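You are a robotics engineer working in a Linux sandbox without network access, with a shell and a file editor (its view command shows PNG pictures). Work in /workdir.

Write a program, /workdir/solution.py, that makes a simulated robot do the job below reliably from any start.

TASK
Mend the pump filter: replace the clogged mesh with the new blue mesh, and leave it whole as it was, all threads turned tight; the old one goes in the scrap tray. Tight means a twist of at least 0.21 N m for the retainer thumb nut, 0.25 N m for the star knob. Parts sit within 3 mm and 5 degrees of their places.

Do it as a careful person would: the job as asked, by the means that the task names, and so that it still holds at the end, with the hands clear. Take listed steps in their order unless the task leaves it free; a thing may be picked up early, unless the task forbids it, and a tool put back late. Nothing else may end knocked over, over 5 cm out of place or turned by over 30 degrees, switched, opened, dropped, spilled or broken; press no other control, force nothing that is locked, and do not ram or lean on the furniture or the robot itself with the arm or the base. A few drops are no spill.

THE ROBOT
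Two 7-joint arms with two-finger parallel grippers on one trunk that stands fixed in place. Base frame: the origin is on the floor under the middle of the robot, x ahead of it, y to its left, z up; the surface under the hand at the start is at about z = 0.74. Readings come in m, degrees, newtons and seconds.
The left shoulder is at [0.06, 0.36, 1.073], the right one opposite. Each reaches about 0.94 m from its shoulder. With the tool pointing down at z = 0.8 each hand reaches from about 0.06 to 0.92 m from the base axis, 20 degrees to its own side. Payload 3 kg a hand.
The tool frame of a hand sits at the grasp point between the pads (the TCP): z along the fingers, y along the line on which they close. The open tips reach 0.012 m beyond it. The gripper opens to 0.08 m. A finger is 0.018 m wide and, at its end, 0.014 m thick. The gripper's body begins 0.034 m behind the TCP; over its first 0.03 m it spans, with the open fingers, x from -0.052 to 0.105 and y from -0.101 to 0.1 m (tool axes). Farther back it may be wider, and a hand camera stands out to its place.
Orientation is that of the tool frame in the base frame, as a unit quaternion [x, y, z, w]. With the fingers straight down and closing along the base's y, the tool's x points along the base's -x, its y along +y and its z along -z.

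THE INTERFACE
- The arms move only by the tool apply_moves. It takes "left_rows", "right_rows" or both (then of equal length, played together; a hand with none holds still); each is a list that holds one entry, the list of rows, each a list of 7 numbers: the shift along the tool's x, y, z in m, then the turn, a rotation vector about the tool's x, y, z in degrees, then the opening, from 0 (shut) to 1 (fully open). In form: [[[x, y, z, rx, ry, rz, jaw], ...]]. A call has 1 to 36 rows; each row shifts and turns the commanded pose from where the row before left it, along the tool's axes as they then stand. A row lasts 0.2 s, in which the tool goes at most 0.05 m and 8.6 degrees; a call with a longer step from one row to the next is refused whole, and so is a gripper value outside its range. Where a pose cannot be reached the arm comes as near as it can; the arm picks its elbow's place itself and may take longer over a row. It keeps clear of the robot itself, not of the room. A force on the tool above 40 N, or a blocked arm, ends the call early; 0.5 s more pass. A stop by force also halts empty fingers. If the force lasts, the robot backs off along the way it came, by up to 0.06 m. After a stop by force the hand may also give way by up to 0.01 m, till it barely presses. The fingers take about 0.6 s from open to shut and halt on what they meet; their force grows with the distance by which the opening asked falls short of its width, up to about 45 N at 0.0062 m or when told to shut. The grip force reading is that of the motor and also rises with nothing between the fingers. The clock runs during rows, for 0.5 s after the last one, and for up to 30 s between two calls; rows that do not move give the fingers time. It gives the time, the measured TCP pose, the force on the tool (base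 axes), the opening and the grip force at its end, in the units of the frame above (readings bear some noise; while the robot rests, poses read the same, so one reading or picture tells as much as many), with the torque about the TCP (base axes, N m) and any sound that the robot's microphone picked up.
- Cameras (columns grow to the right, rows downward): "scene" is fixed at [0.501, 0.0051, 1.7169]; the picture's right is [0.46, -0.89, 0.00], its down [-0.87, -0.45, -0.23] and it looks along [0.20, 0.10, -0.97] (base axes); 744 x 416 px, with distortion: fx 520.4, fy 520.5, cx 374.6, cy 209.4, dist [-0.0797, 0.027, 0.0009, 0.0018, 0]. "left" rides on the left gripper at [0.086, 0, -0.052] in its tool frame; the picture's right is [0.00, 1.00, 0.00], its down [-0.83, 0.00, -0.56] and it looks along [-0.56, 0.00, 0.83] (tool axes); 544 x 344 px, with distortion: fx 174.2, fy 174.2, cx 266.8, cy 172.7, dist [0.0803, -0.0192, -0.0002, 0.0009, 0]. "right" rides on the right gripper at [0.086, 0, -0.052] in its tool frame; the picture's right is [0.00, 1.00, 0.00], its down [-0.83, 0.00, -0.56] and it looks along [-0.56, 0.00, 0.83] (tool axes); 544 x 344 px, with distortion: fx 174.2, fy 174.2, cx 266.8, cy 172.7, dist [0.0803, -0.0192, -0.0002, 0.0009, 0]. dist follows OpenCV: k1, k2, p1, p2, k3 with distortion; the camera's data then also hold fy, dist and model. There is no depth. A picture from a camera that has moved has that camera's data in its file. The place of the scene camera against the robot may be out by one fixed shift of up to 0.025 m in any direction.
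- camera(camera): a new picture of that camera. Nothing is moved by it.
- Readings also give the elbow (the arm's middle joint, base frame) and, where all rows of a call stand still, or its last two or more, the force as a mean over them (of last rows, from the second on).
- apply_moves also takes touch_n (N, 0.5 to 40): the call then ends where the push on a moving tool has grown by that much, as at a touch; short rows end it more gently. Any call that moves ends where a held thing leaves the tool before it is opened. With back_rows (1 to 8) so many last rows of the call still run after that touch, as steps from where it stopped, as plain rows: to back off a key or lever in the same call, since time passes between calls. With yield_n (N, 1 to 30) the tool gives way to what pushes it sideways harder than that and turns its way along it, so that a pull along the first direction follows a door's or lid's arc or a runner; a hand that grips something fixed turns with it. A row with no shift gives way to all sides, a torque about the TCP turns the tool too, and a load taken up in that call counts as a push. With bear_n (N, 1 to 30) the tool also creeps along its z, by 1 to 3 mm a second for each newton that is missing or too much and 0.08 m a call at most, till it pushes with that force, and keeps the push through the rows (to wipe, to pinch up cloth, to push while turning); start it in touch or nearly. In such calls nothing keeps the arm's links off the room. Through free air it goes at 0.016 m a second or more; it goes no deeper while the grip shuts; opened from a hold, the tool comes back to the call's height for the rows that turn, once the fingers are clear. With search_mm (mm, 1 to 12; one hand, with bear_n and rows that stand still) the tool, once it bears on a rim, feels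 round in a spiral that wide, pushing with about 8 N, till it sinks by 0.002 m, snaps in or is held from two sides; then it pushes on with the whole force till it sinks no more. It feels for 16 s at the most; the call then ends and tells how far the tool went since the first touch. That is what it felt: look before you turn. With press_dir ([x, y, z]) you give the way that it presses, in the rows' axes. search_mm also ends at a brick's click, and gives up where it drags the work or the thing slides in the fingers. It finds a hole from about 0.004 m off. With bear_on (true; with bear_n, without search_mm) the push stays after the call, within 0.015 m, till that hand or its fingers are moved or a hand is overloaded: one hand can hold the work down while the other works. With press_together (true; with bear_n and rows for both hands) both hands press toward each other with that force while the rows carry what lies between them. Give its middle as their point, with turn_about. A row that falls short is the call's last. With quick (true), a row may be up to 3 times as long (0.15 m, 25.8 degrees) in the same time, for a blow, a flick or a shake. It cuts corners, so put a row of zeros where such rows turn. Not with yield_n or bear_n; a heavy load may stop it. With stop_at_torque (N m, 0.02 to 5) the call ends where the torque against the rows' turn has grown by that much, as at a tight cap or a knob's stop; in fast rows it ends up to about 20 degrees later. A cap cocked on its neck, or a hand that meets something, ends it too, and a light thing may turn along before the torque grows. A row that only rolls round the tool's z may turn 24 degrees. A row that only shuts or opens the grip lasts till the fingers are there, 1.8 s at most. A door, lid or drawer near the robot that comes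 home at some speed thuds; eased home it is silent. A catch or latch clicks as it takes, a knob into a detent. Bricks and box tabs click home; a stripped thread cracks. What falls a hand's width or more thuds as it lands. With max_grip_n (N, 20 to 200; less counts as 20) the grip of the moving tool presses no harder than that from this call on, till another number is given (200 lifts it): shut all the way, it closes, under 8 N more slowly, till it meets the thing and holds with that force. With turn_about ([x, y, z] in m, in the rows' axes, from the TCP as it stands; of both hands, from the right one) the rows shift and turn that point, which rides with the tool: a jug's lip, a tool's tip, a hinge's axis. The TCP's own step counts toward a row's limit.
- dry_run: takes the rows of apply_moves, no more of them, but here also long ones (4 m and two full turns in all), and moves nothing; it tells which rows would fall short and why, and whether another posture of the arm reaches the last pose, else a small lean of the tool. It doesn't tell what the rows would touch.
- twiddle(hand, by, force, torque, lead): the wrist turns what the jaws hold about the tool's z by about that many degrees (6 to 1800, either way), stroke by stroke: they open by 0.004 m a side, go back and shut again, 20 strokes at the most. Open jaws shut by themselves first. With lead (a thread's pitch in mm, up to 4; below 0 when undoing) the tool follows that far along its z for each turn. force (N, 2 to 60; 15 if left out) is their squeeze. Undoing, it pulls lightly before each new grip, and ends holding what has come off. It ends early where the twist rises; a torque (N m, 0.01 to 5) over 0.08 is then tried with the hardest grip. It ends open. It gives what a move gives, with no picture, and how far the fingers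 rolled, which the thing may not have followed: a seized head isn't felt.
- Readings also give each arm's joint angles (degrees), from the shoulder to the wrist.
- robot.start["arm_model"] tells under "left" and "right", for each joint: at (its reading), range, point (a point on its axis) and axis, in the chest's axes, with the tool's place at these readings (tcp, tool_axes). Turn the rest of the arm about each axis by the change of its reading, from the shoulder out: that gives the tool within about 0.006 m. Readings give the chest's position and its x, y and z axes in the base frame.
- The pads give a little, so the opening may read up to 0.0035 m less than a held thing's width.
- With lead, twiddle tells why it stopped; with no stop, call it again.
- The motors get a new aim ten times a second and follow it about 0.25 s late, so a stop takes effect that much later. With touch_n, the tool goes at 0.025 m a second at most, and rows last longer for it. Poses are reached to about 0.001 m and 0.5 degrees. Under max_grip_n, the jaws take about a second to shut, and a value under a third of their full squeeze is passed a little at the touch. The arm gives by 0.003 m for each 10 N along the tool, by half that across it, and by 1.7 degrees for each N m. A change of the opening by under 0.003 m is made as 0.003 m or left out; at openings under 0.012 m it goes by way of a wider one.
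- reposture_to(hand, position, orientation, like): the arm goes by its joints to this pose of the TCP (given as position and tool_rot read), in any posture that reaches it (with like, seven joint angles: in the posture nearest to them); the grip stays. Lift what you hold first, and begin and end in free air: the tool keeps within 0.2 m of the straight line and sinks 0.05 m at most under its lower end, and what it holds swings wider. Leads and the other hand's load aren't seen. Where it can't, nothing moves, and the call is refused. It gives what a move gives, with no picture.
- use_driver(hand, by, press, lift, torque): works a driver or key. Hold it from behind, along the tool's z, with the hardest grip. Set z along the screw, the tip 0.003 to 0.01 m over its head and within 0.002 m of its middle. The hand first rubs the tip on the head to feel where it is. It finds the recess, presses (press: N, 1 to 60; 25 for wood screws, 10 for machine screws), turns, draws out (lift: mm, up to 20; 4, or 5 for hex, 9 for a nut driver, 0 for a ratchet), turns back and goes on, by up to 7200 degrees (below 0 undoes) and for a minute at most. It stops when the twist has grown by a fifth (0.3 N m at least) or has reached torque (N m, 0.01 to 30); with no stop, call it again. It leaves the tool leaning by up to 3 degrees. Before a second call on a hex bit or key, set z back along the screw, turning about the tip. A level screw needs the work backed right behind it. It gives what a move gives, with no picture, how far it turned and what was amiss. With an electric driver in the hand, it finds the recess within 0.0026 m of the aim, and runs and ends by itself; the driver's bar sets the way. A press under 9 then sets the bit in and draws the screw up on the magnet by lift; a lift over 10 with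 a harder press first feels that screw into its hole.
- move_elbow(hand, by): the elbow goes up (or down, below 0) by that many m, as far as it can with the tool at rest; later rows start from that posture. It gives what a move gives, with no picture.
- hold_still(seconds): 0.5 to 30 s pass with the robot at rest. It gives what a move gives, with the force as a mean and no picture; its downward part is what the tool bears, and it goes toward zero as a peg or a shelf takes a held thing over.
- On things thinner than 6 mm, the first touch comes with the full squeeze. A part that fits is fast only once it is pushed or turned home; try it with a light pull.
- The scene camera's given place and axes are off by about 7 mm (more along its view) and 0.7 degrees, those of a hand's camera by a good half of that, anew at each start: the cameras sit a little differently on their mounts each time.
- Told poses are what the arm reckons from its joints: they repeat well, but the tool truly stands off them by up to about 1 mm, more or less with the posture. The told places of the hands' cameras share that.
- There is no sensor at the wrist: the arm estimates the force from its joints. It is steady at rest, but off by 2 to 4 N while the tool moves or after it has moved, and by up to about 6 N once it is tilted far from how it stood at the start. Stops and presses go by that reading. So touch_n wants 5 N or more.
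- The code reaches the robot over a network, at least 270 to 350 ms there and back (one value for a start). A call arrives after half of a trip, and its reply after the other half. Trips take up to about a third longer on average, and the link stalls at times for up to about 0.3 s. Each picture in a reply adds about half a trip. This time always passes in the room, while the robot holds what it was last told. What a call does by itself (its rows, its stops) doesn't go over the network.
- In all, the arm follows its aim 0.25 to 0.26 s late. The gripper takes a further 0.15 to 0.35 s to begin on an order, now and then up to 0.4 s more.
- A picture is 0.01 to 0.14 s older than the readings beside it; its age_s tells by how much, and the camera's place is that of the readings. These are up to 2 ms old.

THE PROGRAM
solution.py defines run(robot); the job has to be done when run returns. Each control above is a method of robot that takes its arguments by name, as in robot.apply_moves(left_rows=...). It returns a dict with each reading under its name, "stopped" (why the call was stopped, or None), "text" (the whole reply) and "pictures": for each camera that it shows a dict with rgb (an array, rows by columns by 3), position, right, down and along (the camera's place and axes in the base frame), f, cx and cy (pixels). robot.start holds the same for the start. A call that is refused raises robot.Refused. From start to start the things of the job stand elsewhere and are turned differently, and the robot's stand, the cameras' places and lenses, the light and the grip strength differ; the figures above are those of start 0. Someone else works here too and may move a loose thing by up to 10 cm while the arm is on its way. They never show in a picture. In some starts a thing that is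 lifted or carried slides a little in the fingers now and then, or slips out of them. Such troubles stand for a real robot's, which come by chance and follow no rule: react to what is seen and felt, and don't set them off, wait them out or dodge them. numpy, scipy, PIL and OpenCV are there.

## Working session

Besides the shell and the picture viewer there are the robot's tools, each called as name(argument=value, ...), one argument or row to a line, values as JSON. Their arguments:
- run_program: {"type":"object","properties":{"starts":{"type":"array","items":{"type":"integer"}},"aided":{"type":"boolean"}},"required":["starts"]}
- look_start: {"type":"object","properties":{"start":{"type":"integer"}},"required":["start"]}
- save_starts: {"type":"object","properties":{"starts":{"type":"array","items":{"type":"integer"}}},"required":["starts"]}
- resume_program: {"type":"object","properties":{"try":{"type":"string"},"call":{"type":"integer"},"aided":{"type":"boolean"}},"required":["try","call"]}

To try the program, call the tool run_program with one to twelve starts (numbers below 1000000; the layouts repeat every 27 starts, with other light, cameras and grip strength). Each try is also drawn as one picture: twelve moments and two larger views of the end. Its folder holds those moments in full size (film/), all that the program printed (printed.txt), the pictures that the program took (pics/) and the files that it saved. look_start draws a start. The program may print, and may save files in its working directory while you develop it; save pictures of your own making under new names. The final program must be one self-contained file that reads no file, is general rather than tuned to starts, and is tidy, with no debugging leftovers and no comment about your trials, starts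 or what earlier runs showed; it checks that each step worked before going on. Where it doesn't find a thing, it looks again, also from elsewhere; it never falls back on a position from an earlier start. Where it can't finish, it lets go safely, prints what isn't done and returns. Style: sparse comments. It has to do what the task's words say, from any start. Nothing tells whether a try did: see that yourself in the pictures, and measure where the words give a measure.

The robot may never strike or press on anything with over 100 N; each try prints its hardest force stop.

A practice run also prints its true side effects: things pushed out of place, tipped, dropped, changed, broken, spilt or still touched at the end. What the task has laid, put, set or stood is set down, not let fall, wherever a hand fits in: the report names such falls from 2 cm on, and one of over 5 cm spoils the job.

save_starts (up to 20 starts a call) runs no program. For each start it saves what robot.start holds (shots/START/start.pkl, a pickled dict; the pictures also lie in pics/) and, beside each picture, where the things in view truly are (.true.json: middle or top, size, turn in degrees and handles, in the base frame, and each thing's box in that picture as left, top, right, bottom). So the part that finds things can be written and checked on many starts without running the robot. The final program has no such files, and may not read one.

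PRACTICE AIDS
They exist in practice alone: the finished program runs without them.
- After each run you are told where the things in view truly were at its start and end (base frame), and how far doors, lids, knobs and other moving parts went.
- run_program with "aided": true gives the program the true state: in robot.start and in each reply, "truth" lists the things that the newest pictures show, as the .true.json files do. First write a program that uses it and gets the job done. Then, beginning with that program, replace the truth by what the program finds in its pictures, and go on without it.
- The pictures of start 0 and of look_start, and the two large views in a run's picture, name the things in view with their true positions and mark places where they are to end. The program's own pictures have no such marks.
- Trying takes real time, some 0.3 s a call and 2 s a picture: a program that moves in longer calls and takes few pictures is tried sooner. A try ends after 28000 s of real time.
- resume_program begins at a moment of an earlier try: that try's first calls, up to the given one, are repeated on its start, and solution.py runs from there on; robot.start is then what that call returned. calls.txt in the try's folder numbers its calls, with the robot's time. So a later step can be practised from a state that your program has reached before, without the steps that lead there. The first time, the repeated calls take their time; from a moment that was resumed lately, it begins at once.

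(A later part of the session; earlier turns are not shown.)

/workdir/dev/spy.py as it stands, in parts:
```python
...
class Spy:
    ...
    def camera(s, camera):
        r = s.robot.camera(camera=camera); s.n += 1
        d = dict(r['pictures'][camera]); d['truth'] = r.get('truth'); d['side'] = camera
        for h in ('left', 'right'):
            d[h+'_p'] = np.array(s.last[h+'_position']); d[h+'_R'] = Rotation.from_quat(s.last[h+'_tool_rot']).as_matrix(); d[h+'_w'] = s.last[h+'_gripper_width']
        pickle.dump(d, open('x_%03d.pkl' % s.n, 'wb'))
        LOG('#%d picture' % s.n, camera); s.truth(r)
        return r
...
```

run_program(
  starts=[1012,1013,1014,1015,1016,1017,1018,1019,1020,1021,1022,1023],
)

```text
start 1012: the program ran to its end; ended at 913 s after 327 calls; force stops 0; side effects: none; picture: runs/025_start1012/film.png
truly, at the start (base frame, m): pump filter block middle [0.723, -0.001, 0.817], turned -36.0 degrees; blue mesh middle [0.666, -0.246, 0.777], turned 55.0 degrees; filter bowl middle [0.723, -0.001, 0.83], turned -36.0 degrees; star knob middle [0.723, -0.001, 0.889], turned -36.0 degrees; scrap top [0.854, 0.294, 0.744], turned -88.0 degrees; parts board middle [0.766, -0.273, 0.75], turned -96.0 degrees; scrap tray middle [0.854, 0.294, 0.752], turned -88.0 degrees
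truly, at the end (base frame, m): pump filter block middle [0.722, -0.004, 0.817], turned -38.0 degrees; filter bowl middle [0.722, -0.004, 0.83], turned -38.0 degrees; star knob middle [0.722, -0.004, 0.889], turned -112.0 degrees; clogged mesh middle [0.865, 0.292, 0.773], turned -12.0 degrees; scrap top [0.854, 0.294, 0.744], turned -88.0 degrees
The filter is mended.

start 1013: the program ran to its end; ended at 814 s after 292 calls; force stops 0; side effects: none; picture: runs/025_start1013/film.png
truly, at the start (base frame, m): pump filter block middle [0.729, -0.063, 0.817], turned -66.0 degrees; blue mesh middle [0.692, -0.372, 0.777], turned -167.0 degrees; filter bowl middle [0.729, -0.063, 0.83], turned -66.0 degrees; star knob middle [0.729, -0.063, 0.889], turned -66.0 degrees; scrap top [0.786, 0.178, 0.744], turned -84.0 degrees; parts board middle [0.695, -0.427, 0.75], turned -93.0 degrees; scrap tray middle [0.786, 0.178, 0.752], turned -84.0 degrees
truly, at the end (base frame, m): pump filter block middle [0.725, -0.064, 0.817], turned -65.0 degrees; blue mesh middle [0.725, -0.065, 0.816], turned 99.0 degrees; filter bowl middle [0.725, -0.065, 0.83], turned -66.0 degrees; star knob middle [0.725, -0.064, 0.889], turned 148.0 degrees; clogged mesh middle [0.779, 0.174, 0.773], turned -53.0 degrees; scrap top [0.786, 0.178, 0.744], turned -84.0 degrees; white work shorts middle [0.694, 0.471, 0.773], its own corners (two of the hem, then the upper outer ends) [[0.648, 0.481, 0.741], [0.657, 0.352, 0.741], [0.762, 0.352, 0.746], [0.787, 0.501, 0.742]], the middle of its top edge [0.714, 0.395, 0.741], 18% lying open; parts board middle [0.695, -0.427, 0.75], turned -93.0 degrees
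The filter is mended.

start 1014: the program ran to its end; ended at 854 s after 318 calls; force stops 0; side effects: none; picture: runs/025_start1014/film.png
truly, at the start (base frame, m): pump filter block middle [0.734, -0.173, 0.817], turned -103.0 degrees; blue mesh middle [0.639, -0.336, 0.777], turned -20.0 degrees; filter bowl middle [0.734, -0.173, 0.83], turned -103.0 degrees; star knob middle [0.734, -0.173, 0.889], turned -103.0 degrees; scrap top [0.66, 0.201, 0.744], turned -72.0 degrees; parts board middle [0.691, -0.43, 0.75], turned -88.0 degrees; scrap tray middle [0.66, 0.201, 0.752], turned -72.0 degrees
truly, at the end (base frame, m): pump filter block middle [0.732, -0.172, 0.817], turned -103.0 degrees; blue mesh middle [0.732, -0.173, 0.816], turned -127.0 degrees; filter bowl middle [0.733, -0.172, 0.83], turned -104.0 degrees; star knob middle [0.732, -0.172, 0.889], turned 113.0 degrees; clogged mesh middle [0.665, 0.2, 0.773], turned -75.0 degrees; scrap top [0.66, 0.201, 0.744], turned -72.0 degrees; white work shorts middle [0.694, 0.471, 0.773], its own corners (two of the hem, then the upper outer ends) [[0.648, 0.481, 0.741], [0.657, 0.352, 0.741], [0.762, 0.352, 0.746], [0.787, 0.501, 0.742]], the middle of its top edge [0.714, 0.395, 0.741], 18% lying open; parts board middle [0.691, -0.43, 0.75], turned -88.0 degrees
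thumb nut: the thumb nut slipped out of the fingers
The filter is mended.

start 1015: the program ran to its end; ended at 859 s after 309 calls; force stops 0; side effects: none; picture: runs/025_start1015/film.png
truly, at the start (base frame, m): pump filter block middle [0.797, -0.074, 0.817], turned -119.0 degrees; blue mesh middle [0.821, -0.363, 0.777], turned 35.0 degrees; filter bowl middle [0.797, -0.074, 0.83], turned -119.0 degrees; star knob middle [0.797, -0.074, 0.889], turned -119.0 degrees; scrap top [0.913, 0.147, 0.744], turned -105.0 degrees; parts board middle [0.82, -0.402, 0.75], turned -77.0 degrees
truly, at the end (base frame, m): pump filter block middle [0.794, -0.078, 0.817], turned -124.0 degrees; blue mesh middle [0.793, -0.078, 0.816], turned 51.0 degrees; filter bowl middle [0.793, -0.078, 0.83], turned -123.0 degrees; star knob middle [0.794, -0.078, 0.889], turned 147.0 degrees; clogged mesh middle [0.921, 0.149, 0.773], turned -102.0 degrees; scrap top [0.913, 0.147, 0.744], turned -105.0 degrees
truly, parts that move: battery pack B latch turns from 0 (shut) to 60 (open) degrees: 0 at the start, 0 to 0 on the way, 0 at the end; battery pack C latch turns from 0 (shut) to 60 (open) degrees: -0 at the start, -0 to -0 on the way, -0 at the end
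The filter is mended.

start 1016: the program ran to its end; ended at 828 s after 302 calls; force stops 0; side effects: none; picture: runs/025_start1016/film.png
truly, at the start (base frame, m): pump filter block middle [0.69, -0.078, 0.817], turned -54.0 degrees; blue mesh middle [0.664, -0.235, 0.777], turned -29.0 degrees; filter bowl middle [0.69, -0.078, 0.83], turned -54.0 degrees; star knob middle [0.69, -0.078, 0.889], turned -54.0 degrees; scrap top [0.647, 0.219, 0.744], turned -101.0 degrees; scrap tray middle [0.647, 0.219, 0.752], turned -101.0 degrees; parts board middle [0.708, -0.363, 0.75], turned -96.0 degrees; white work shorts middle [0.694, 0.521, 0.773], its own corners (two of the hem, then the upper outer ends) [[0.648, 0.531, 0.741], [0.657, 0.402, 0.741], [0.761, 0.403, 0.746], [0.787, 0.551, 0.742]], the middle of its top edge [0.714, 0.445, 0.741], 18% lying open
truly, at the end (base frame, m): pump filter block middle [0.689, -0.078, 0.817], turned -53.0 degrees; blue mesh middle [0.689, -0.078, 0.816], turned -151.0 degrees; filter bowl middle [0.688, -0.079, 0.83], turned -52.0 degrees; star knob middle [0.689, -0.078, 0.889], turned -177.0 degrees; clogged mesh middle [0.653, 0.225, 0.773], turned -29.0 degrees; scrap top [0.647, 0.219, 0.744], turned -101.0 degrees; white work shorts middle [0.694, 0.521, 0.773], its own corners (two of the hem, then the upper outer ends) [[0.648, 0.531, 0.741], [0.657, 0.402, 0.741], [0.761, 0.403, 0.746], [0.787, 0.551, 0.742]], the middle of its top edge [0.714, 0.445, 0.741], 18% lying open; parts board middle [0.708, -0.363, 0.75], turned -96.0 degrees; scrap tray middle [0.647, 0.219, 0.752], turned -101.0 degrees
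truly, parts that move: battery pack A latch turns from 0 (shut) to 60 (open) degrees: 0 at the start, 0 to 0 on the way, 0 at the end
The filter is mended.

start 1017: the program ran to its end; ended at 837 s after 305 calls; force stops 0; side effects: none; picture: runs/025_start1017/film.png
truly, at the start (base frame, m): pump filter block middle [0.796, -0.135, 0.817], turned -65.0 degrees; blue mesh middle [0.854, -0.351, 0.777], turned -94.0 degrees; filter bowl middle [0.796, -0.135, 0.83], turned -65.0 degrees; star knob middle [0.796, -0.135, 0.889], turned -65.0 degrees; scrap top [0.738, 0.138, 0.744], turned -57.0 degrees; scrap tray middle [0.738, 0.138, 0.752], turned -57.0 degrees; white work shorts middle [0.744, 0.421, 0.773], its own corners (two of the hem, then the upper outer ends) [[0.698, 0.431, 0.741], [0.707, 0.302, 0.741], [0.812, 0.302, 0.746], [0.837, 0.451, 0.742]], the middle of its top edge [0.764, 0.345, 0.741], 18% lying open
truly, at the end (base frame, m): pump filter block middle [0.797, -0.133, 0.817], turned -66.0 degrees; blue mesh middle [0.797, -0.133, 0.816], turned -79.0 degrees; filter bowl middle [0.798, -0.133, 0.83], turned -66.0 degrees; star knob middle [0.797, -0.133, 0.889], turned -149.0 degrees; clogged mesh middle [0.749, 0.136, 0.773], turned -45.0 degrees; scrap top [0.738, 0.138, 0.744], turned -57.0 degrees; white work shorts middle [0.744, 0.421, 0.773], its own corners (two of the hem, then the upper outer ends) [[0.698, 0.431, 0.741], [0.707, 0.302, 0.741], [0.812, 0.302, 0.746], [0.837, 0.451, 0.742]], the middle of its top edge [0.764, 0.345, 0.741], 18% lying open
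truly, parts that move: battery pack A latch turns from 0 (shut) to 60 (open) degrees: 0 at the start, 0 to 0 on the way, 0 at the end
The filter is mended.

start 1018: the program ran to its end; ended at 893 s after 327 calls; force stops 0; side effects: none; picture: runs/025_start1018/film.png
truly, at the start (base frame, m): pump filter block middle [0.744, -0.058, 0.817], turned -65.0 degrees; blue mesh middle [0.578, -0.341, 0.777], turned -86.0 degrees; filter bowl middle [0.744, -0.058, 0.83], turned -65.0 degrees; star knob middle [0.744, -0.058, 0.889], turned -65.0 degrees; scrap top [0.832, 0.164, 0.744], turned -76.0 degrees; parts board middle [0.718, -0.361, 0.75], turned -74.0 degrees; scrap tray middle [0.832, 0.164, 0.752], turned -76.0 degrees; white work shorts middle [0.694, 0.471, 0.773], its own corners (two of the hem, then the upper outer ends) [[0.648, 0.481, 0.741], [0.657, 0.352, 0.741], [0.762, 0.352, 0.746], [0.787, 0.501, 0.742]], the middle of its top edge [0.714, 0.395, 0.741], 18% lying open
truly, at the end (base frame, m): pump filter block middle [0.743, -0.057, 0.817], turned -64.0 degrees; filter bowl middle [0.743, -0.057, 0.83], turned -66.0 degrees; star knob middle [0.743, -0.057, 0.889], turned -163.0 degrees; clogged mesh middle [0.822, 0.12, 0.773], turned -48.0 degrees; scrap top [0.832, 0.164, 0.744], turned -76.0 degrees; white work shorts middle [0.694, 0.471, 0.773], its own corners (two of the hem, then the upper outer ends) [[0.648, 0.481, 0.741], [0.657, 0.352, 0.741], [0.762, 0.352, 0.746], [0.787, 0.501, 0.742]], the middle of its top edge [0.714, 0.395, 0.741], 18% lying open; parts board middle [0.718, -0.361, 0.75], turned -74.0 degrees
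truly, parts that move: battery pack A latch turns from 0 (shut) to 60 (open) degrees: 0 at the start, 0 to 0 on the way, 0 at the end; battery pack B latch turns from 0 (shut) to 60 (open) degrees: 0 at the start, 0 to 0 on the way, 0 at the end; battery pack C latch turns from 0 (shut) to 60 (open) degrees: -0 at the start, -0 to -0 on the way, -0 at the end
clogged mesh: the clogged mesh slipped out of the fingers
The filter is mended.

start 1019: the program ran to its end; ended at 843 s after 313 calls; force stops 0; side effects: none; picture: runs/025_start1019/film.png
truly, at the start (base frame, m): pump filter block middle [0.699, 0.014, 0.817], turned -127.0 degrees; blue mesh middle [0.676, -0.247, 0.777], turned -1.0 degrees; filter bowl middle [0.699, 0.014, 0.83], turned -127.0 degrees; star knob middle [0.699, 0.014, 0.889], turned -127.0 degrees; scrap top [0.733, 0.242, 0.744], turned -105.0 degrees; scrap tray middle [0.733, 0.242, 0.752], turned -105.0 degrees; parts board middle [0.711, -0.36, 0.75], turned -97.0 degrees
truly, at the end (base frame, m): pump filter block middle [0.701, 0.014, 0.817], turned -124.0 degrees; blue mesh middle [0.701, 0.013, 0.816], turned -98.0 degrees; filter bowl middle [0.702, 0.013, 0.83], turned -52.0 degrees; star knob middle [0.701, 0.014, 0.889], turned 20.0 degrees; clogged mesh middle [0.732, 0.231, 0.773], turned -113.0 degrees; scrap top [0.733, 0.242, 0.744], turned -105.0 degrees; white work shorts middle [0.694, 0.521, 0.773], its own corners (two of the hem, then the upper outer ends) [[0.648, 0.531, 0.741], [0.657, 0.402, 0.741], [0.762, 0.402, 0.746], [0.787, 0.551, 0.742]], the middle of its top edge [0.714, 0.445, 0.741], 18% lying open; parts board middle [0.711, -0.36, 0.75], turned -97.0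 degrees
truly, parts that move: battery pack A latch turns from 0 (shut) to 60 (open) degrees: 0 at the start, 0 to 0 on the way, 0 at the end
The filter is mended.

start 1020: the program ran to its end; ended at 814 s after 300 calls; force stops 0; side effects: none; picture: runs/025_start1020/film.png
truly, at the start (base frame, m): pump filter block middle [0.693, 0.037, 0.817], turned -40.0 degrees; blue mesh middle [0.559, -0.209, 0.769], turned 136.0 degrees; filter bowl middle [0.693, 0.037, 0.83], turned -40.0 degrees; star knob middle [0.693, 0.037, 0.889], turned -40.0 degrees; scrap top [0.623, 0.242, 0.744], turned -88.0 degrees; parts board middle [0.733, -0.253, 0.75], turned -93.0 degrees; scrap tray middle [0.623, 0.242, 0.752], turned -88.0 degrees
truly, at the end (base frame, m): pump filter block middle [0.691, 0.035, 0.817], turned -41.0 degrees; blue mesh middle [0.691, 0.035, 0.816], turned -89.0 degrees; filter bowl middle [0.69, 0.035, 0.83], turned -44.0 degrees; star knob middle [0.691, 0.035, 0.889], turned 155.0 degrees; clogged mesh middle [0.621, 0.241, 0.773], turned -26.0 degrees; scrap top [0.623, 0.242, 0.744], turned -88.0 degrees; scrap tray middle [0.623, 0.242, 0.752], turned -88.0 degrees; white work shorts middle [0.694, 0.571, 0.773], its own corners (two of the hem, then the upper outer ends) [[0.648, 0.581, 0.741], [0.657, 0.452, 0.741], [0.762, 0.452, 0.746], [0.787, 0.601, 0.742]], the middle of its top edge [0.714, 0.495, 0.741], 18% lying open
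truly, parts that move: battery pack A latch turns from 0 (shut) to 60 (open) degrees: 0 at the start, 0 to 0 on the way, 0 at the end
The filter is mended.

start 1021: the program ran to its end; ended at 864 s after 310 calls; force stops 0; side effects: none; picture: runs/025_start1021/film.png
truly, at the start (base frame, m): pump filter block middle [0.762, -0.125, 0.817], turned -85.0 degrees; blue mesh middle [0.674, -0.489, 0.777], turned 120.0 degrees; filter bowl middle [0.762, -0.125, 0.83], turned -85.0 degrees; star knob middle [0.762, -0.125, 0.889], turned -85.0 degrees; scrap top [0.76, 0.161, 0.744], turned -78.0 degrees; parts board middle [0.755, -0.47, 0.75], turned -88.0 degrees; scrap tray middle [0.76, 0.161, 0.752], turned -78.0 degrees
truly, at the end (base frame, m): pump filter block middle [0.762, -0.124, 0.817], turned -85.0 degrees; blue mesh middle [0.763, -0.124, 0.816], turned -87.0 degrees; filter bowl middle [0.763, -0.124, 0.83], turned -55.0 degrees; star knob middle [0.762, -0.124, 0.889], turned 43.0 degrees; clogged mesh middle [0.764, 0.164, 0.773], turned -67.0 degrees; scrap top [0.76, 0.161, 0.744], turned -78.0 degrees; white work shorts middle [0.744, 0.421, 0.773], its own corners (two of the hem, then the upper outer ends) [[0.698, 0.431, 0.741], [0.707, 0.302, 0.741], [0.812, 0.302, 0.746], [0.837, 0.451, 0.742]], the middle of its top edge [0.764, 0.345, 0.741], 18% lying open
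truly, parts that move: battery pack A latch turns from 0 (shut) to 60 (open) degrees: 0 at the start, 0 to 0 on the way, 0 at the end
The filter is mended.

start 1022: the program ran to its end; ended at 821 s after 303 calls; force stops 0; side effects: none; picture: runs/025_start1022/film.png
truly, at the start (base frame, m): pump filter block middle [0.752, -0.089, 0.817], turned -105.0 degrees; blue mesh middle [0.703, -0.294, 0.777], turned 110.0 degrees; filter bowl middle [0.752, -0.089, 0.83], turned -105.0 degrees; star knob middle [0.752, -0.089, 0.889], turned -105.0 degrees; scrap top [0.689, 0.177, 0.744], turned -83.0 degrees; parts board middle [0.722, -0.347, 0.75], turned -95.0 degrees; scrap tray middle [0.689, 0.177, 0.752], turned -83.0 degrees
truly, at the end (base frame, m): pump filter block middle [0.75, -0.088, 0.817], turned -105.0 degrees; blue mesh middle [0.75, -0.087, 0.816], turned 126.0 degrees; filter bowl middle [0.749, -0.088, 0.83], turned -90.0 degrees; star knob middle [0.75, -0.088, 0.889], turned -42.0 degrees; clogged mesh middle [0.692, 0.184, 0.773], turned -86.0 degrees; scrap top [0.689, 0.177, 0.744], turned -83.0 degrees; white work shorts middle [0.694, 0.471, 0.773], its own corners (two of the hem, then the upper outer ends) [[0.648, 0.481, 0.741], [0.657, 0.352, 0.741], [0.761, 0.353, 0.746], [0.787, 0.501, 0.742]], the middle of its top edge [0.714, 0.395, 0.741], 18% lying open
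The filter is mended.

start 1023: the program ran to its end; ended at 810 s after 294 calls; force stops 1, the hardest at 40 N; side effects: none; picture: runs/025_start1023/film.png
truly, at the start (base frame, m): pump filter block middle [0.812, -0.151, 0.817], turned -71.0 degrees; blue mesh middle [0.66, -0.398, 0.777], turned -159.0 degrees; filter bowl middle [0.812, -0.151, 0.83], turned -71.0 degrees; star knob middle [0.812, -0.151, 0.889], turned -71.0 degrees; scrap top [0.861, 0.1, 0.744], turned -88.0 degrees; parts board middle [0.792, -0.45, 0.75], turned -86.0 degrees; white work shorts middle [0.744, 0.421, 0.773], its own corners (two of the hem, then the upper outer ends) [[0.698, 0.431, 0.741], [0.707, 0.302, 0.741], [0.812, 0.302, 0.746], [0.837, 0.451, 0.742]], the middle of its top edge [0.764, 0.345, 0.741], 18% lying open
truly, at the end (base frame, m): pump filter block middle [0.809, -0.151, 0.817], turned -70.0 degrees; blue mesh middle [0.809, -0.15, 0.816], turned -19.0 degrees; filter bowl middle [0.81, -0.15, 0.83], turned -76.0 degrees; star knob middle [0.809, -0.151, 0.889], turned 68.0 degrees; clogged mesh middle [0.841, 0.084, 0.773], turned -57.0 degrees; scrap top [0.861, 0.1, 0.744], turned -88.0 degrees; white work shorts middle [0.744, 0.421, 0.773], its own corners (two of the hem, then the upper outer ends) [[0.698, 0.431, 0.741], [0.707, 0.302, 0.741], [0.812, 0.302, 0.746], [0.837, 0.451, 0.742]], the middle of its top edge [0.764, 0.345, 0.741], 18% lying open
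truly, parts that move: battery pack A latch turns from 0 (shut) to 60 (open) degrees: 0 at the start, 0 to 0 on the way, 0 at the end
thumb nut: stopped in row 9 (right hand): the force on the tool passed its limit at 40 N (the readings are from after the stop); the commanded pose is now the measured one
The filter is mended.
```

```bash
cd /workdir; md5sum solution.py runs/025_start1023/solution.py; awk '{printf "%s:%s:%s ", $1,$2,substr($4,1,3)}' runs/025_start1023/calls.txt; echo; ls runs/025_start1023/pics | grep png | tr '\n' ' '; ls runs/025_start1023/film
```

```text
03cc7e382e532961c7f33bca2ac5f8d5  solution.py
03cc7e382e532961c7f33bca2ac5f8d5  runs/025_start1023/solution.py
1:5.6:app 2:8.6:app 3:9.0:cam 4:11.2:app 5:11.5:cam 6:14.6:app 7:14.9:cam 8:17.9:app 9:18.2:cam 10:31.3:app 11:31.7:cam 12:37.0:app 13:37.4:cam 14:40.9:app 15:41.2:cam 16:47.9:app 17:48.2:cam 18:51.1:app 19:51.5:cam 20:56.9:app 21:58.7:app 22:60.2:app 23:61.8:app 24:65.2:app 25:66.2:app 26:68.8:app 27:69.8:app 28:71.7:app 29:76.4:app 30:80.2:app 31:81.2:app 32:83.1:app 33:87.8:app 34:92.0:app 35:93.1:app 36:95.0:app 37:99.7:app 38:104.1:app 39:105.1:app 40:107.1:app 41:111.7:app 42:115.8:app 43:116.8:app 44:118.7:app 45:123.3:app 46:127.5:app 47:128.5:app 48:130.4:app 49:135.1:app 50:138.9:app 51:139.9:app 52:142.0:app 53:146.7:app 54:148.5:app 55:149.9:app 56:153.2:app 57:156.1:app 58:157.3:app 59:159.0:app 60:159.3:cam 61:163.5:app 62:163.8:cam 63:166.5:app 64:166.8:cam 65:169.1:app 66:172.3:app 67:174.3:app 68:180.5:app 69:184.9:app 70:187.8:app 71:189.2:app 72:190.9:app 73:191.2:cam 74:195.2:app 75:195.5:cam 76:198.2:app 77:198.5:cam 78:202.1:app 79:204.9:app 80:206.3:app 81:207.9:app 82:211.3:app 83:212.4:app 84:214.8:app 85:215.8:app 86:217.3:app 87:222.1:app 88:226.2:app 89:227.2:app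 90:228.6:app 91:233.5:app 92:237.5:app 93:238.5:app 94:239.9:app 95:244.6:app 96:248.5:app 97:249.6:app 98:251.0:app 99:255.6:app 100:259.5:app 101:260.5:app 102:261.9:app 103:266.6:app 104:270.6:app 105:271.6:app 106:273.0:app 107:277.7:app 108:281.7:app 109:282.7:app 110:284.2:app 111:288.8:app 112:290.6:app 113:292.9:app 114:298.1:app 115:300.7:app 116:302.4:app 117:305.2:app 118:306.4:app 119:308.1:app 120:308.4:cam 121:312.0:app 122:312.3:cam 123:315.7:app 124:316.0:cam 125:318.0:app 126:321.3:app 127:323.1:app 128:326.5:app 129:329.5:app 130:332.4:app 131:333.9:app 132:335.5:app 133:335.8:cam 134:340.1:app 135:340.4:cam 136:343.7:app 137:344.0:cam 138:346.6:app 139:346.9:cam 140:352.5:app 141:356.8:app 142:358.6:app 143:364.6:app 144:368.2:app 145:371.6:app 146:373.0:app 147:375.4:app 148:375.8:cam 149:378.4:app 150:378.7:cam 151:381.8:app 152:382.1:cam 153:387.5:app 154:387.8:cam 155:391.2:app 156:391.5:cam 157:398.9:app 158:401.1:app 159:402.7:app 160:410.1:app 161:410.4:cam 162:412.5:app 163:418.6:app 164:420.1:app 165:423.1:app 166:423.4:cam 167:425.6:app 168:425.9:cam 169:428.7:app 170:429.0:cam 171:432.4:app 172:432.7:cam 173:437.3:app 174:438.9:app 175:440.7:app 176:445.1:app 177:445.5:cam 178:447.1:app 179:451.2:app 180:452.9:app 181:454.5:app 182:454.8:cam 183:457.4:app 184:457.8:cam 185:460.6:app 186:460.9:cam 187:464.1:app 188:464.4:cam 189:469.3:app 190:471.1:app 191:472.5:app 192:477.5:app 193:477.8:cam 194:479.5:app 195:483.9:app 196:487.3:app 197:491.9:app 198:493.0:app 199:494.4:app 200:499.4:app 201:504.0:app 202:505.0:app 203:506.4:app 204:509.8:app 205:514.3:app 206:515.3:app 207:516.8:app 208:520.3:app 209:525.0:app 210:526.0:app 211:528.0:app 212:531.4:app 213:535.7:app 214:536.7:app 215:538.6:app 216:542.4:app 217:546.7:app 218:547.7:app 219:549.1:app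 220:577.2:twi 221:589.7:twi 222:591.1:app 223:592.8:app 224:593.1:cam 225:595.3:app 226:595.7:cam 227:599.1:app 228:599.4:cam 229:616.8:app 230:617.1:cam 231:620.7:app 232:621.0:cam 233:626.1:app 234:628.8:app 235:630.7:app 236:635.1:app 237:635.4:cam 238:637.5:app 239:644.2:app 240:645.6:app 241:647.3:app 242:647.7:cam 243:650.0:app 244:650.3:cam 245:653.3:app 246:653.6:cam 247:657.9:app 248:658.2:cam 249:664.1:app 250:666.1:app 251:668.0:app 252:674.3:app 253:674.6:cam 254:676.3:app 255:678.9:app 256:682.3:app 257:686.8:app 258:687.8:app 259:689.9:app 260:693.3:app 261:697.6:app 262:698.7:app 263:700.8:app 264:704.6:app 265:709.1:app 266:710.1:app 267:711.5:app 268:715.1:app 269:719.1:app 270:720.1:app 271:722.0:app 272:725.6:app 273:729.5:app 274:730.5:app 275:732.4:app 276:735.8:app 277:739.9:app 278:741.1:app 279:743.0:app 280:771.5:twi 281:785.2:twi 282:786.6:app 283:788.3:app 284:788.6:cam 285:791.2:app 286:791.5:cam 287:794.5:app 288:794.8:cam 289:797.7:app 290:798.0:cam 291:801.8:app 292:802.2:cam 293:808.5:app 294:809.5:app 
000_left.png 000_right.png 000_scene.png 004_right.png 007_right.png 009_right.png 012_right.png 015_right.png 018_right.png 020_right.png 023_right.png 025_right.png 080_right.png 082_right.png 085_right.png 096_right.png 098_right.png 100_right.png 151_right.png 153_right.png 155_right.png 165_right.png 167_right.png 170_right.png 172_right.png 182_right.png 185_right.png 187_right.png 189_right.png 191_right.png 197_right.png 203_right.png 205_right.png 207_right.png 209_right.png 215_right.png 220_right.png 222_right.png 224_right.png 226_right.png 232_right.png 266_right.png 268_right.png 270_right.png 273_right.png 275_right.png 280_right.png 285_right.png 288_right.png 290_right.png 292_right.png 297_right.png 331_right.png 333_right.png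 335_right.png 337_right.png 339_right.png 00_0s.png
01_31s.png
02_65s.png
03_105s.png
04_135s.png
05_180s.png
06_226s.png
07_289s.png
08_359s.png
09_494s.png
10_650s.png
11_810s.png
```

View /workdir/runs/025_start1023/film.png

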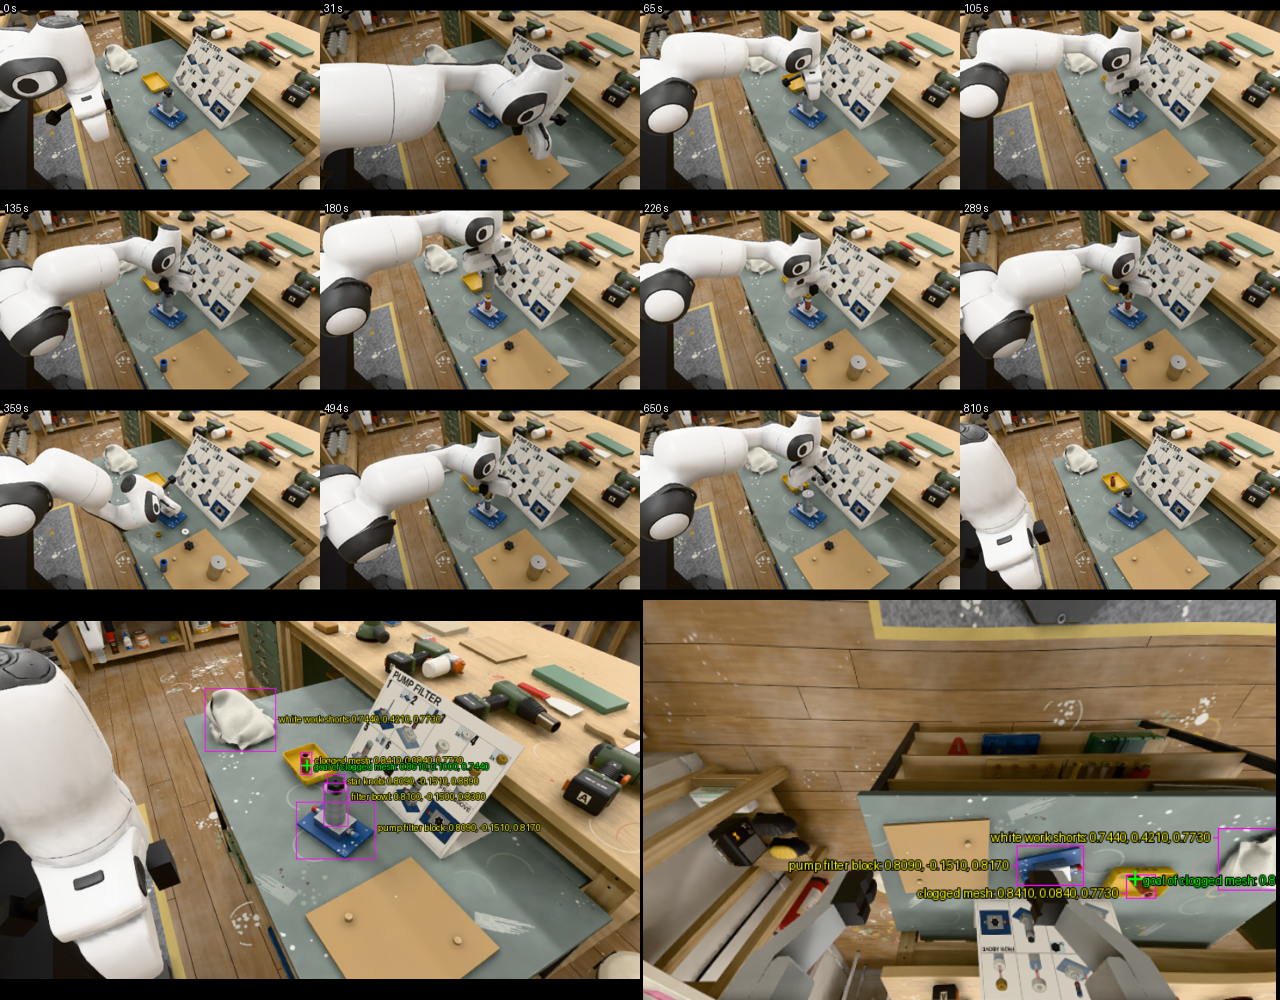

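```bash
cd /workdir; cp solution.py tmp/final_025.py; cat > solution.py <<'E'
def run(robot):
    print(robot.start["text"])
    for k, v in robot.start.items():
        if k.startswith("right"): print(k, v)
    r = robot.camera(camera="right"); print(r.get("truth"))
    r = robot.camera(camera="scene"); print(r.get("truth"))
E
```

```text
(no output)
```

resume_program(
  try="025_start1023",
  call=114,
  aided=true,
)

```text
start 1023: the program ran to its end; ended at 299 s after 2 calls; force stops 0; side effects: fl nut is still touched; picture: runs/026_start1023/film.png
truly, at the start (base frame, m): pump filter block middle [0.812, -0.151, 0.817], turned -71.0 degrees; blue mesh middle [0.66, -0.398, 0.777], turned -159.0 degrees; filter bowl middle [0.812, -0.151, 0.83], turned -71.0 degrees; star knob middle [0.812, -0.151, 0.889], turned -71.0 degrees; scrap top [0.861, 0.1, 0.744], turned -88.0 degrees; parts board middle [0.792, -0.45, 0.75], turned -86.0 degrees; white work shorts middle [0.744, 0.421, 0.773], its own corners (two of the hem, then the upper outer ends) [[0.698, 0.431, 0.741], [0.707, 0.302, 0.741], [0.812, 0.302, 0.746], [0.837, 0.451, 0.742]], the middle of its top edge [0.764, 0.345, 0.741], 18% lying open
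truly, at the end (base frame, m): pump filter block middle [0.811, -0.151, 0.817], turned -71.0 degrees; blue mesh middle [0.66, -0.398, 0.777], turned -159.0 degrees; mesh retainer middle [0.811, -0.151, 0.85], turned -71.0 degrees; filter bowl middle [0.815, -0.503, 0.797], turned -97.0 degrees; retainer thumb nut middle [0.716, -0.242, 0.776], turned 76.0 degrees; star knob middle [0.799, -0.36, 0.757], turned -111.0 degrees; clogged mesh middle [0.811, -0.151, 0.816], turned -71.0 degrees; scrap top [0.861, 0.1, 0.744], turned -88.0 degrees; parts board middle [0.792, -0.45, 0.75], turned -86.0 degrees; rail thumb nut middle [0.635, -0.263, 0.467], turned -90.0 degrees; rail thumb nut middle [0.635, -0.203, 0.467], turned -90.0 degrees; parts board middle [0.75, -0.173, 0.46], turned -90.0 degrees; rail thumb nut middle [0.635, -0.143, 0.467], turned -90.0 degrees; pump filter leaflet middle [1.065, -0.134, 0.873], turned -87.0 degrees; rail thumb nut middle [0.635, -0.083, 0.467], turned -90.0 degrees; scrap tray middle [0.861, 0.1, 0.752], turned -88.0 degrees
truly, parts that move: battery pack A latch turns from 0 (shut) to 60 (open) degrees: 0 at the start, 0 to 0 on the way, 0 at the end
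 0.1, 0.752], 'size': [0.15, 0.11, 0.025], 'yaw': -88.0, 'tilt': 0, 'foot_top_z': [0.74, 0.765]}, {'name': 'wiper bar', 'centre': [0.695, 0.0, 0.476], 'size': [0.01, 0.159, 0.026], 'yaw': -90.0, 'tilt': 0, 'foot_top_z': [0.463, 0.489]}]
[{'name': 'pump filter block', 'centre': [0.811, -0.151, 0.817], 'size': [0.16, 0.11, 0.154], 'yaw': -71.0, 'tilt': 0, 'foot_top_z': [0.74, 0.894]}, {'name': 'blue mesh', 'centre': [0.66, -0.398, 0.777], 'size': [0.028, 0.028, 0.058], 'yaw': -159.0, 'tilt': 0, 'foot_top_z': [0.748, 0.806]}, {'name': 'mesh retainer', 'centre': [0.811, -0.151, 0.85], 'size': [0.032, 0.032, 0.01], 'yaw': -71.0, 'tilt': 0, 'foot_top_z': [0.845, 0.855]}, {'name': 'filter bowl', 'centre': [0.815, -0.503, 0.797], 'size': [0.052, 0.052, 0.099], 'yaw': -97.0, 'tilt': 0, 'foot_top_z': [0.748, 0.847]}, {'name': 'retainer thumb nut', 'centre': [0.716, -0.242, 0.776], 'size': [0.028, 0.028, 0.014], 'yaw': 76.0, 'tilt': 0, 'foot_top_z': [0.769, 0.783]}, {'name': 'star knob', 'centre': [0.799, -0.36, 0.757], 'size': [0.042, 0.042, 0.019], 'yaw': -111.0, 'tilt': 0, 'foot_top_z': [0.748, 0.767]}, {'name': 'clogged mesh', 'centre': [0.811, -0.151, 0.816], 'size': [0.028, 0.028, 0.058], 'yaw': -71.0, 'tilt': 0, 'foot_top_z': [0.787, 0.845]}, {'name': 'scrap', 'top': [0.861, 0.1, 0.744], 'size': [0.144, 0.104], 'yaw': -88.0}, {'name': 'parts board', 'centre': [0.792, -0.45, 0.75], 'size': [0.26, 0.28, 0.02], 'yaw': -86.0, 'tilt': 0, 'foot_top_z': [0.74, 0.76]}, {'name': 'rail thumb nut', 'centre': [0.635, -0.263, 0.467], 'size': [0.026, 0.026, 0.014], 'yaw': -90.0, 'tilt': 0, 'foot_top_z': [0.46, 0.474]}, {'name': 'rail thumb nut', 'centre': [0.635, -0.203, 0.467], 'size': [0.026, 0.026, 0.014], 'yaw': -90.0, 'tilt': 0, 'foot_top_z': [0.46, 0.474]}, {'name': 'parts board', 'centre':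 [0.75, -0.173, 0.46], 'size': [0.26, 0.28, 0.016], 'yaw': -90.0, 'tilt': 0, 'foot_top_z': [0.452, 0.468]}, {'name': 'rail thumb nut', 'centre': [0.635, -0.143, 0.467], 'size': [0.026, 0.026, 0.014], 'yaw': -90.0, 'tilt': 0, 'foot_top_z': [0.46, 0.474]}, {'name': 'pump filter leaflet', 'centre': [1.065, -0.134, 0.873], 'size': [0.42, 0.193, 0.265], 'yaw': -87.0, 'tilt': 0, 'foot_top_z': [0.74, 1.005]}, {'name': 'rail thumb nut', 'centre': [0.635, -0.083, 0.467], 'size': [0.026, 0.026, 0.014], 'yaw': -90.0, 'tilt': 0, 'foot_top_z': [0.46, 0.474]}, {'name': 'scrap tray', 'centre': [0.861, 0.1, 0.752], 'size': [0.15, 0.11, 0.025], 'yaw': -88.0, 'tilt': 0, 'foot_top_z': [0.74, 0.765]}]
```

```bash
cd /workdir; cp tmp/final_025.py solution.py; md5sum solution.py; ls runs | tail -2
```

```text
03cc7e382e532961c7f33bca2ac5f8d5  solution.py
025_start1023
026_start1023
```

```bash
cd /workdir; grep -v "^\[{" runs/026_start1023/printed.txt | cut -c1-260 | head -50; cat runs/026_start1023/calls.txt | tail -8; ls runs/026_start1023/pics runs/026_start1023/film | tail -30
```

```text
clock: 298.1
left_position: [0.4195, 0.4197, 1.0724]
left_tool_rot: [0.0, 1.0, 0.0, 0.002]
left_wrist_force: [0.9, -1.0, -0.5]
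left_wrist_torque: [0.14, 0.1, -0.02]
left_gripper_width: 0.08
left_finger_force: 0.0
left_joint angles: [2.8, -33.6, -11.3, 150.3, -7.0, 62.8, -3.5]
left_elbow: [-0.0471, 0.3811, 1.3812]
right_position: [0.7162, -0.243, 0.7842]
right_tool_rot: [0.038, 0.999, -0.001, -0.001]
right_wrist_force: [-4.0, -0.4, -1.4]
right_wrist_torque: [-0.12, -0.34, -0.02]
right_gripper_width: 0.0265
right_finger_force: 39.3
right_joint angles: [13.3, 43.9, -3.5, 98.3, 3.8, 38.0, 12.2]
right_elbow: [0.3321, -0.3011, 1.244]
right joints allow a turn about the tool's z of: [130.0, -250.0]
chest position: [0.0002, 0.0001, 1.073]
chest axes: [[1.0, 0.0, 0.0001], [0.0, 1.0, -0.0001], [-0.0001, 0.0001, 1.0]]
right_position [0.7162, -0.243, 0.7842]
right_tool_rot [0.038, 0.999, -0.001, -0.001]
right_wrist_force [-4.0, -0.4, -1.4]
right_wrist_torque [-0.12, -0.34, -0.02]
right_gripper_width 0.0265
right_finger_force 39.3
right_joint angles [13.3, 43.9, -3.5, 98.3, 3.8, 38.0, 12.2]
right_elbow [0.3321, -0.3011, 1.244]
right joints allow a turn about the tool's z of [130.0, -250.0]
109 282.7 s apply_moves
110 284.2 s apply_moves
111 288.8 s apply_moves
112 290.6 s apply_moves
113 292.9 s apply_moves
114 298.1 s apply_moves
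115 298.4 s camera
116 298.9 s camera
runs/026_start1023/film:
00_0s.png
01_18s.png
02_48s.png
03_72s.png
04_93s.png
05_112s.png
06_127s.png
07_156s.png
08_191s.png
09_226s.png
10_271s.png
11_299s.png

runs/026_start1023/pics:
146_right.json
146_right.png
147_scene.json
147_scene.png
```

```bash
cd /workdir; cat > solution.py <<'E'
def run(robot):
    print(robot.start["stopped"])
    print("\n".join(l for l in robot.start["text"].split("\n") if not l.startswith(("left", "chest"))))
    robot.camera(camera="right")
E
```

```text
(no output)
```

resume_program(
  try="025_start1023",
  call=115,
)

```text
start 1023: the program ran to its end; ended at 301 s after 1 calls; force stops 1, the hardest at 40 N; side effects: fl nut is still touched; picture: runs/027_start1023/film.png
truly, at the start (base frame, m): pump filter block middle [0.812, -0.151, 0.817], turned -71.0 degrees; blue mesh middle [0.66, -0.398, 0.777], turned -159.0 degrees; filter bowl middle [0.812, -0.151, 0.83], turned -71.0 degrees; star knob middle [0.812, -0.151, 0.889], turned -71.0 degrees; scrap top [0.861, 0.1, 0.744], turned -88.0 degrees; parts board middle [0.792, -0.45, 0.75], turned -86.0 degrees; white work shorts middle [0.744, 0.421, 0.773], its own corners (two of the hem, then the upper outer ends) [[0.698, 0.431, 0.741], [0.707, 0.302, 0.741], [0.812, 0.302, 0.746], [0.837, 0.451, 0.742]], the middle of its top edge [0.764, 0.345, 0.741], 18% lying open
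truly, at the end (base frame, m): pump filter block middle [0.811, -0.151, 0.817], turned -71.0 degrees; blue mesh middle [0.66, -0.398, 0.777], turned -159.0 degrees; mesh retainer middle [0.811, -0.151, 0.85], turned -71.0 degrees; filter bowl middle [0.815, -0.503, 0.797], turned -97.0 degrees; retainer thumb nut middle [0.716, -0.242, 0.747], turned 76.0 degrees; star knob middle [0.799, -0.36, 0.757], turned -111.0 degrees; clogged mesh middle [0.811, -0.151, 0.816], turned -71.0 degrees; scrap top [0.861, 0.1, 0.744], turned -88.0 degrees; parts board middle [0.792, -0.45, 0.75], turned -86.0 degrees; keeper rail middle [0.685, -0.173, 0.472], turned -90.0 degrees; rail thumb nut middle [0.635, -0.263, 0.467], turned -90.0 degrees; rail thumb nut middle [0.635, -0.203, 0.467], turned -90.0 degrees; parts board middle [0.75, -0.173, 0.46], turned -90.0 degrees; rail thumb nut middle [0.635, -0.143, 0.467], turned -90.0 degrees; rail thumb nut middle [0.635, -0.083, 0.467], turned -90.0 degrees; pump filter leaflet middle [1.065, -0.134, 0.873], turned -87.0 degrees
stopped in row 9 (right hand): the force on the tool passed its limit at 40 N (the readings are from after the stop); the commanded pose is now the measured one
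clock: 300.7
right_position: [0.7158, -0.2429, 0.7547]
right_tool_rot: [0.043, 0.999, -0.001, -0.001]
right_wrist_force: [-2.0, 1.0, 0.0]
right_wrist_torque: [-0.16, -0.17, 0.06]
right_gripper_width: 0.0265
right_finger_force: 39.3
right_joint angles: [13.2, 47.4, -3.3, 97.1, 4.0, 35.8, 12.6]
right_elbow: [0.3421, -0.2991, 1.226]
right joints allow a turn about the tool's z of: [130.0, -250.0]
stops so far: 1, the hardest at 40 N
stopped in row 9 (right hand): the force on the tool passed its limit at 40 N (the readings are from after the stop); the commanded pose is now the measured one
```

```bash
cd /workdir; cp tmp/final_025.py solution.py; md5sum solution.py; ls runs | tail -1; grep -h "force on the tool passed" runs/0{19,22}_*/log.txt | cut -c1-200
```

```text
03cc7e382e532961c7f33bca2ac5f8d5  solution.py
027_start1023
#182 [1387] t 442.1 15 rows r touch_n=6.5 p [0.7707, -0.0211, 0.8611] tilt 0.1 F [0.1, -0.1, -0.9] Tz 0.09 w 0.0308 g 24.7 q [-32, 69, -169] STOP stopped in row 15 (right hand): the force on the tool 
   >> stopped in row 15 (right hand): the force on the tool passed its limit at 40 N (the readings are from after the stop); the commanded pose is now the measured one
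@ MISHAP retainer stopped in row 15 (right hand): the force on the tool passed its limit at 40 N (the readings are from after the stop); the commanded pose is now the measured one
#204 [1102] t 515.4 13 rows r touch_n=6.5 p [0.743, -0.0588, 0.8842] tilt 0.1 F [-1.0, 1.1, -0.2] Tz 0.06 w 0.0264 g 43.5 q [-37, 64, -183] STOP stopped in row 9 (right hand): the force on the tool pa
   >> stopped in row 9 (right hand): the force on the tool passed its limit at 40 N (the readings are from after the stop); the commanded pose is now the measured one
@ MISHAP thumb nut stopped in row 9 (right hand): the force on the tool passed its limit at 40 N (the readings are from after the stop); the commanded pose is now the measured one
#187 [1031] t 467.3 3 rows r bear_n=8 search_mm=4 p [0.7236, -0.1905, 0.8615] tilt 0.1 F [-1.8, -0.4, 0.6] Tz 0.11 w 0.0291 g 21.7 q [-26, 50, -135] STOP stopped in row 3 (right hand): the force on th
   >> stopped in row 3 (right hand): the force on the tool passed its limit at 40 N (the readings are from after the stop); the commanded pose is now the measured one
```

```bash
cd /workdir; md5sum solution.py tmp/final_025.py; cat > solution.py <<'E'
def run(robot):
    def go(rows, **k):
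        return robot.apply_moves(right_rows=[[[0, 0, z, 0, 0, 0, 0] for z in rows]], **k)
    top = robot.start["right_position"][2]
    for step in (0.003, 0.002, 0.0015, 0.001):
        for extra in (0, 0.0005, 0.001, 0.0015, 0.002, 0.0025):
            t0 = robot.hold_still(seconds=0.5)["clock"]
            first = [(0.025 + extra) / 6] * 6
            r = go(first + [step] * int(0.011 / step), touch_n=6.5)
            print(step, extra, round(r["clock"] - t0, 1), r["right_position"][2], r["right_wrist_force"][2], (r["stopped"] or "")[:90])
            go([(r["right_position"][2] - top) / 3] * 3)
E
```

```text
03cc7e382e532961c7f33bca2ac5f8d5  solution.py
03cc7e382e532961c7f33bca2ac5f8d5  tmp/final_025.py
```

resume_program(
  try="025_start1023",
  call=114,
  aided=true,
)

```text
start 1023: the program ran to its end; ended at 437 s after 72 calls; force stops 0; side effects: fl nut is still touched; picture: runs/028_start1023/film.png
truly, at the start (base frame, m): pump filter block middle [0.812, -0.151, 0.817], turned -71.0 degrees; blue mesh middle [0.66, -0.398, 0.777], turned -159.0 degrees; filter bowl middle [0.812, -0.151, 0.83], turned -71.0 degrees; star knob middle [0.812, -0.151, 0.889], turned -71.0 degrees; scrap top [0.861, 0.1, 0.744], turned -88.0 degrees; parts board middle [0.792, -0.45, 0.75], turned -86.0 degrees; white work shorts middle [0.744, 0.421, 0.773], its own corners (two of the hem, then the upper outer ends) [[0.698, 0.431, 0.741], [0.707, 0.302, 0.741], [0.812, 0.302, 0.746], [0.837, 0.451, 0.742]], the middle of its top edge [0.764, 0.345, 0.741], 18% lying open
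truly, at the end (base frame, m): pump filter block middle [0.811, -0.151, 0.817], turned -71.0 degrees; blue mesh middle [0.66, -0.398, 0.777], turned -159.0 degrees; mesh retainer middle [0.811, -0.151, 0.85], turned -71.0 degrees; filter bowl middle [0.815, -0.503, 0.797], turned -97.0 degrees; retainer thumb nut middle [0.715, -0.242, 0.776], turned 75.0 degrees; star knob middle [0.799, -0.36, 0.757], turned -111.0 degrees; clogged mesh middle [0.811, -0.151, 0.816], turned -71.0 degrees; scrap top [0.861, 0.1, 0.744], turned -88.0 degrees; parts board middle [0.792, -0.45, 0.75], turned -86.0 degrees; keeper rail middle [0.685, -0.173, 0.472], turned -90.0 degrees; rail thumb nut middle [0.635, -0.263, 0.467], turned -90.0 degrees; rail thumb nut middle [0.635, -0.203, 0.467], turned -90.0 degrees; parts board middle [0.75, -0.173, 0.46], turned -90.0 degrees; rail thumb nut middle [0.635, -0.143, 0.467], turned -90.0 degrees; pump filter leaflet middle [1.065, -0.134, 0.873], turned -87.0 degrees; rail thumb nut middle [0.635, -0.083, 0.467], turned -90.0 degrees
 asked; the 
0.003 0.0015 2.7 0.7547 0.9 stopped in row 9 (right hand): the force on the tool changed by as much as was asked; the 
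0.003 0.002 2.6 0.7548 1.1 stopped in row 9 (right hand): the force on the tool changed by as much as was asked; the 
0.003 0.0025 2.6 0.7548 0.5 stopped in row 9 (right hand): the force on the tool changed by as much as was asked; the 
0.002 0 2.9 0.7549 0.1 stopped in row 11 (right hand): the force on the tool changed by as much as was asked; the
0.002 0.0005 2.9 0.7548 1.4 stopped in row 10 (right hand): the force on the tool changed by as much as was asked; the
0.002 0.001 3.0 0.7546 1.0 stopped in row 11 (right hand): the force on the tool changed by as much as was asked; the
0.002 0.0015 2.9 0.7547 1.0 stopped in row 10 (right hand): the force on the tool changed by as much as was asked; the
0.002 0.002 2.9 0.7549 -0.6 stopped in row 10 (right hand): the force on the tool changed by as much as was asked; the
0.002 0.0025 2.9 0.7548 0.8 stopped in row 10 (right hand): the force on the tool changed by as much as was asked; the
0.0015 0 3.2 0.7547 0.7 stopped in row 12 (right hand): the force on the tool changed by as much as was asked; the
0.0015 0.0005 3.2 0.7548 0.7 stopped in row 12 (right hand): the force on the tool changed by as much as was asked; the
0.0015 0.001 3.0 0.7548 1.6 stopped in row 11 (right hand): the force on the tool changed by as much as was asked; the
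0.0015 0.0015 2.9 0.7549 2.0 stopped in row 10 (right hand): the force on the tool changed by as much as was asked; the
0.0015 0.002 2.8 0.7547 2.4 stopped in row 10 (right hand): the force on the tool changed by as much as was asked; the
0.0015 0.0025 3.0 0.7547 -0.1 stopped in row 11 (right hand): the force on the tool changed by as much as was asked; the
0.001 0 3.8 0.7547 0.6 stopped in row 15 (right hand): the force on the tool changed by as much as was asked; the
0.001 0.0005 3.5 0.7548 -0.3 stopped in row 13 (right hand): the force on the tool changed by as much as was asked; the
0.001 0.001 3.5 0.7548 0.8 stopped in row 13 (right hand): the force on the tool changed by as much as was asked; the
0.001 0.0015 3.6 0.7547 0.1 stopped in row 14 (right hand): the force on the tool changed by as much as was asked; the
0.001 0.002 3.4 0.7548 -1.0 stopped in row 13 (right hand): the force on the tool changed by as much as was asked; the
0.001 0.0025 3.2 0.7548 1.1 stopped in row 12 (right hand): the force on the tool changed by as much as was asked; the
```

```bash
cd /workdir; cp tmp/final_025.py solution.py; md5sum solution.py; ls runs | tail -1
```

```text
03cc7e382e532961c7f33bca2ac5f8d5  solution.py
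028_start1023
```

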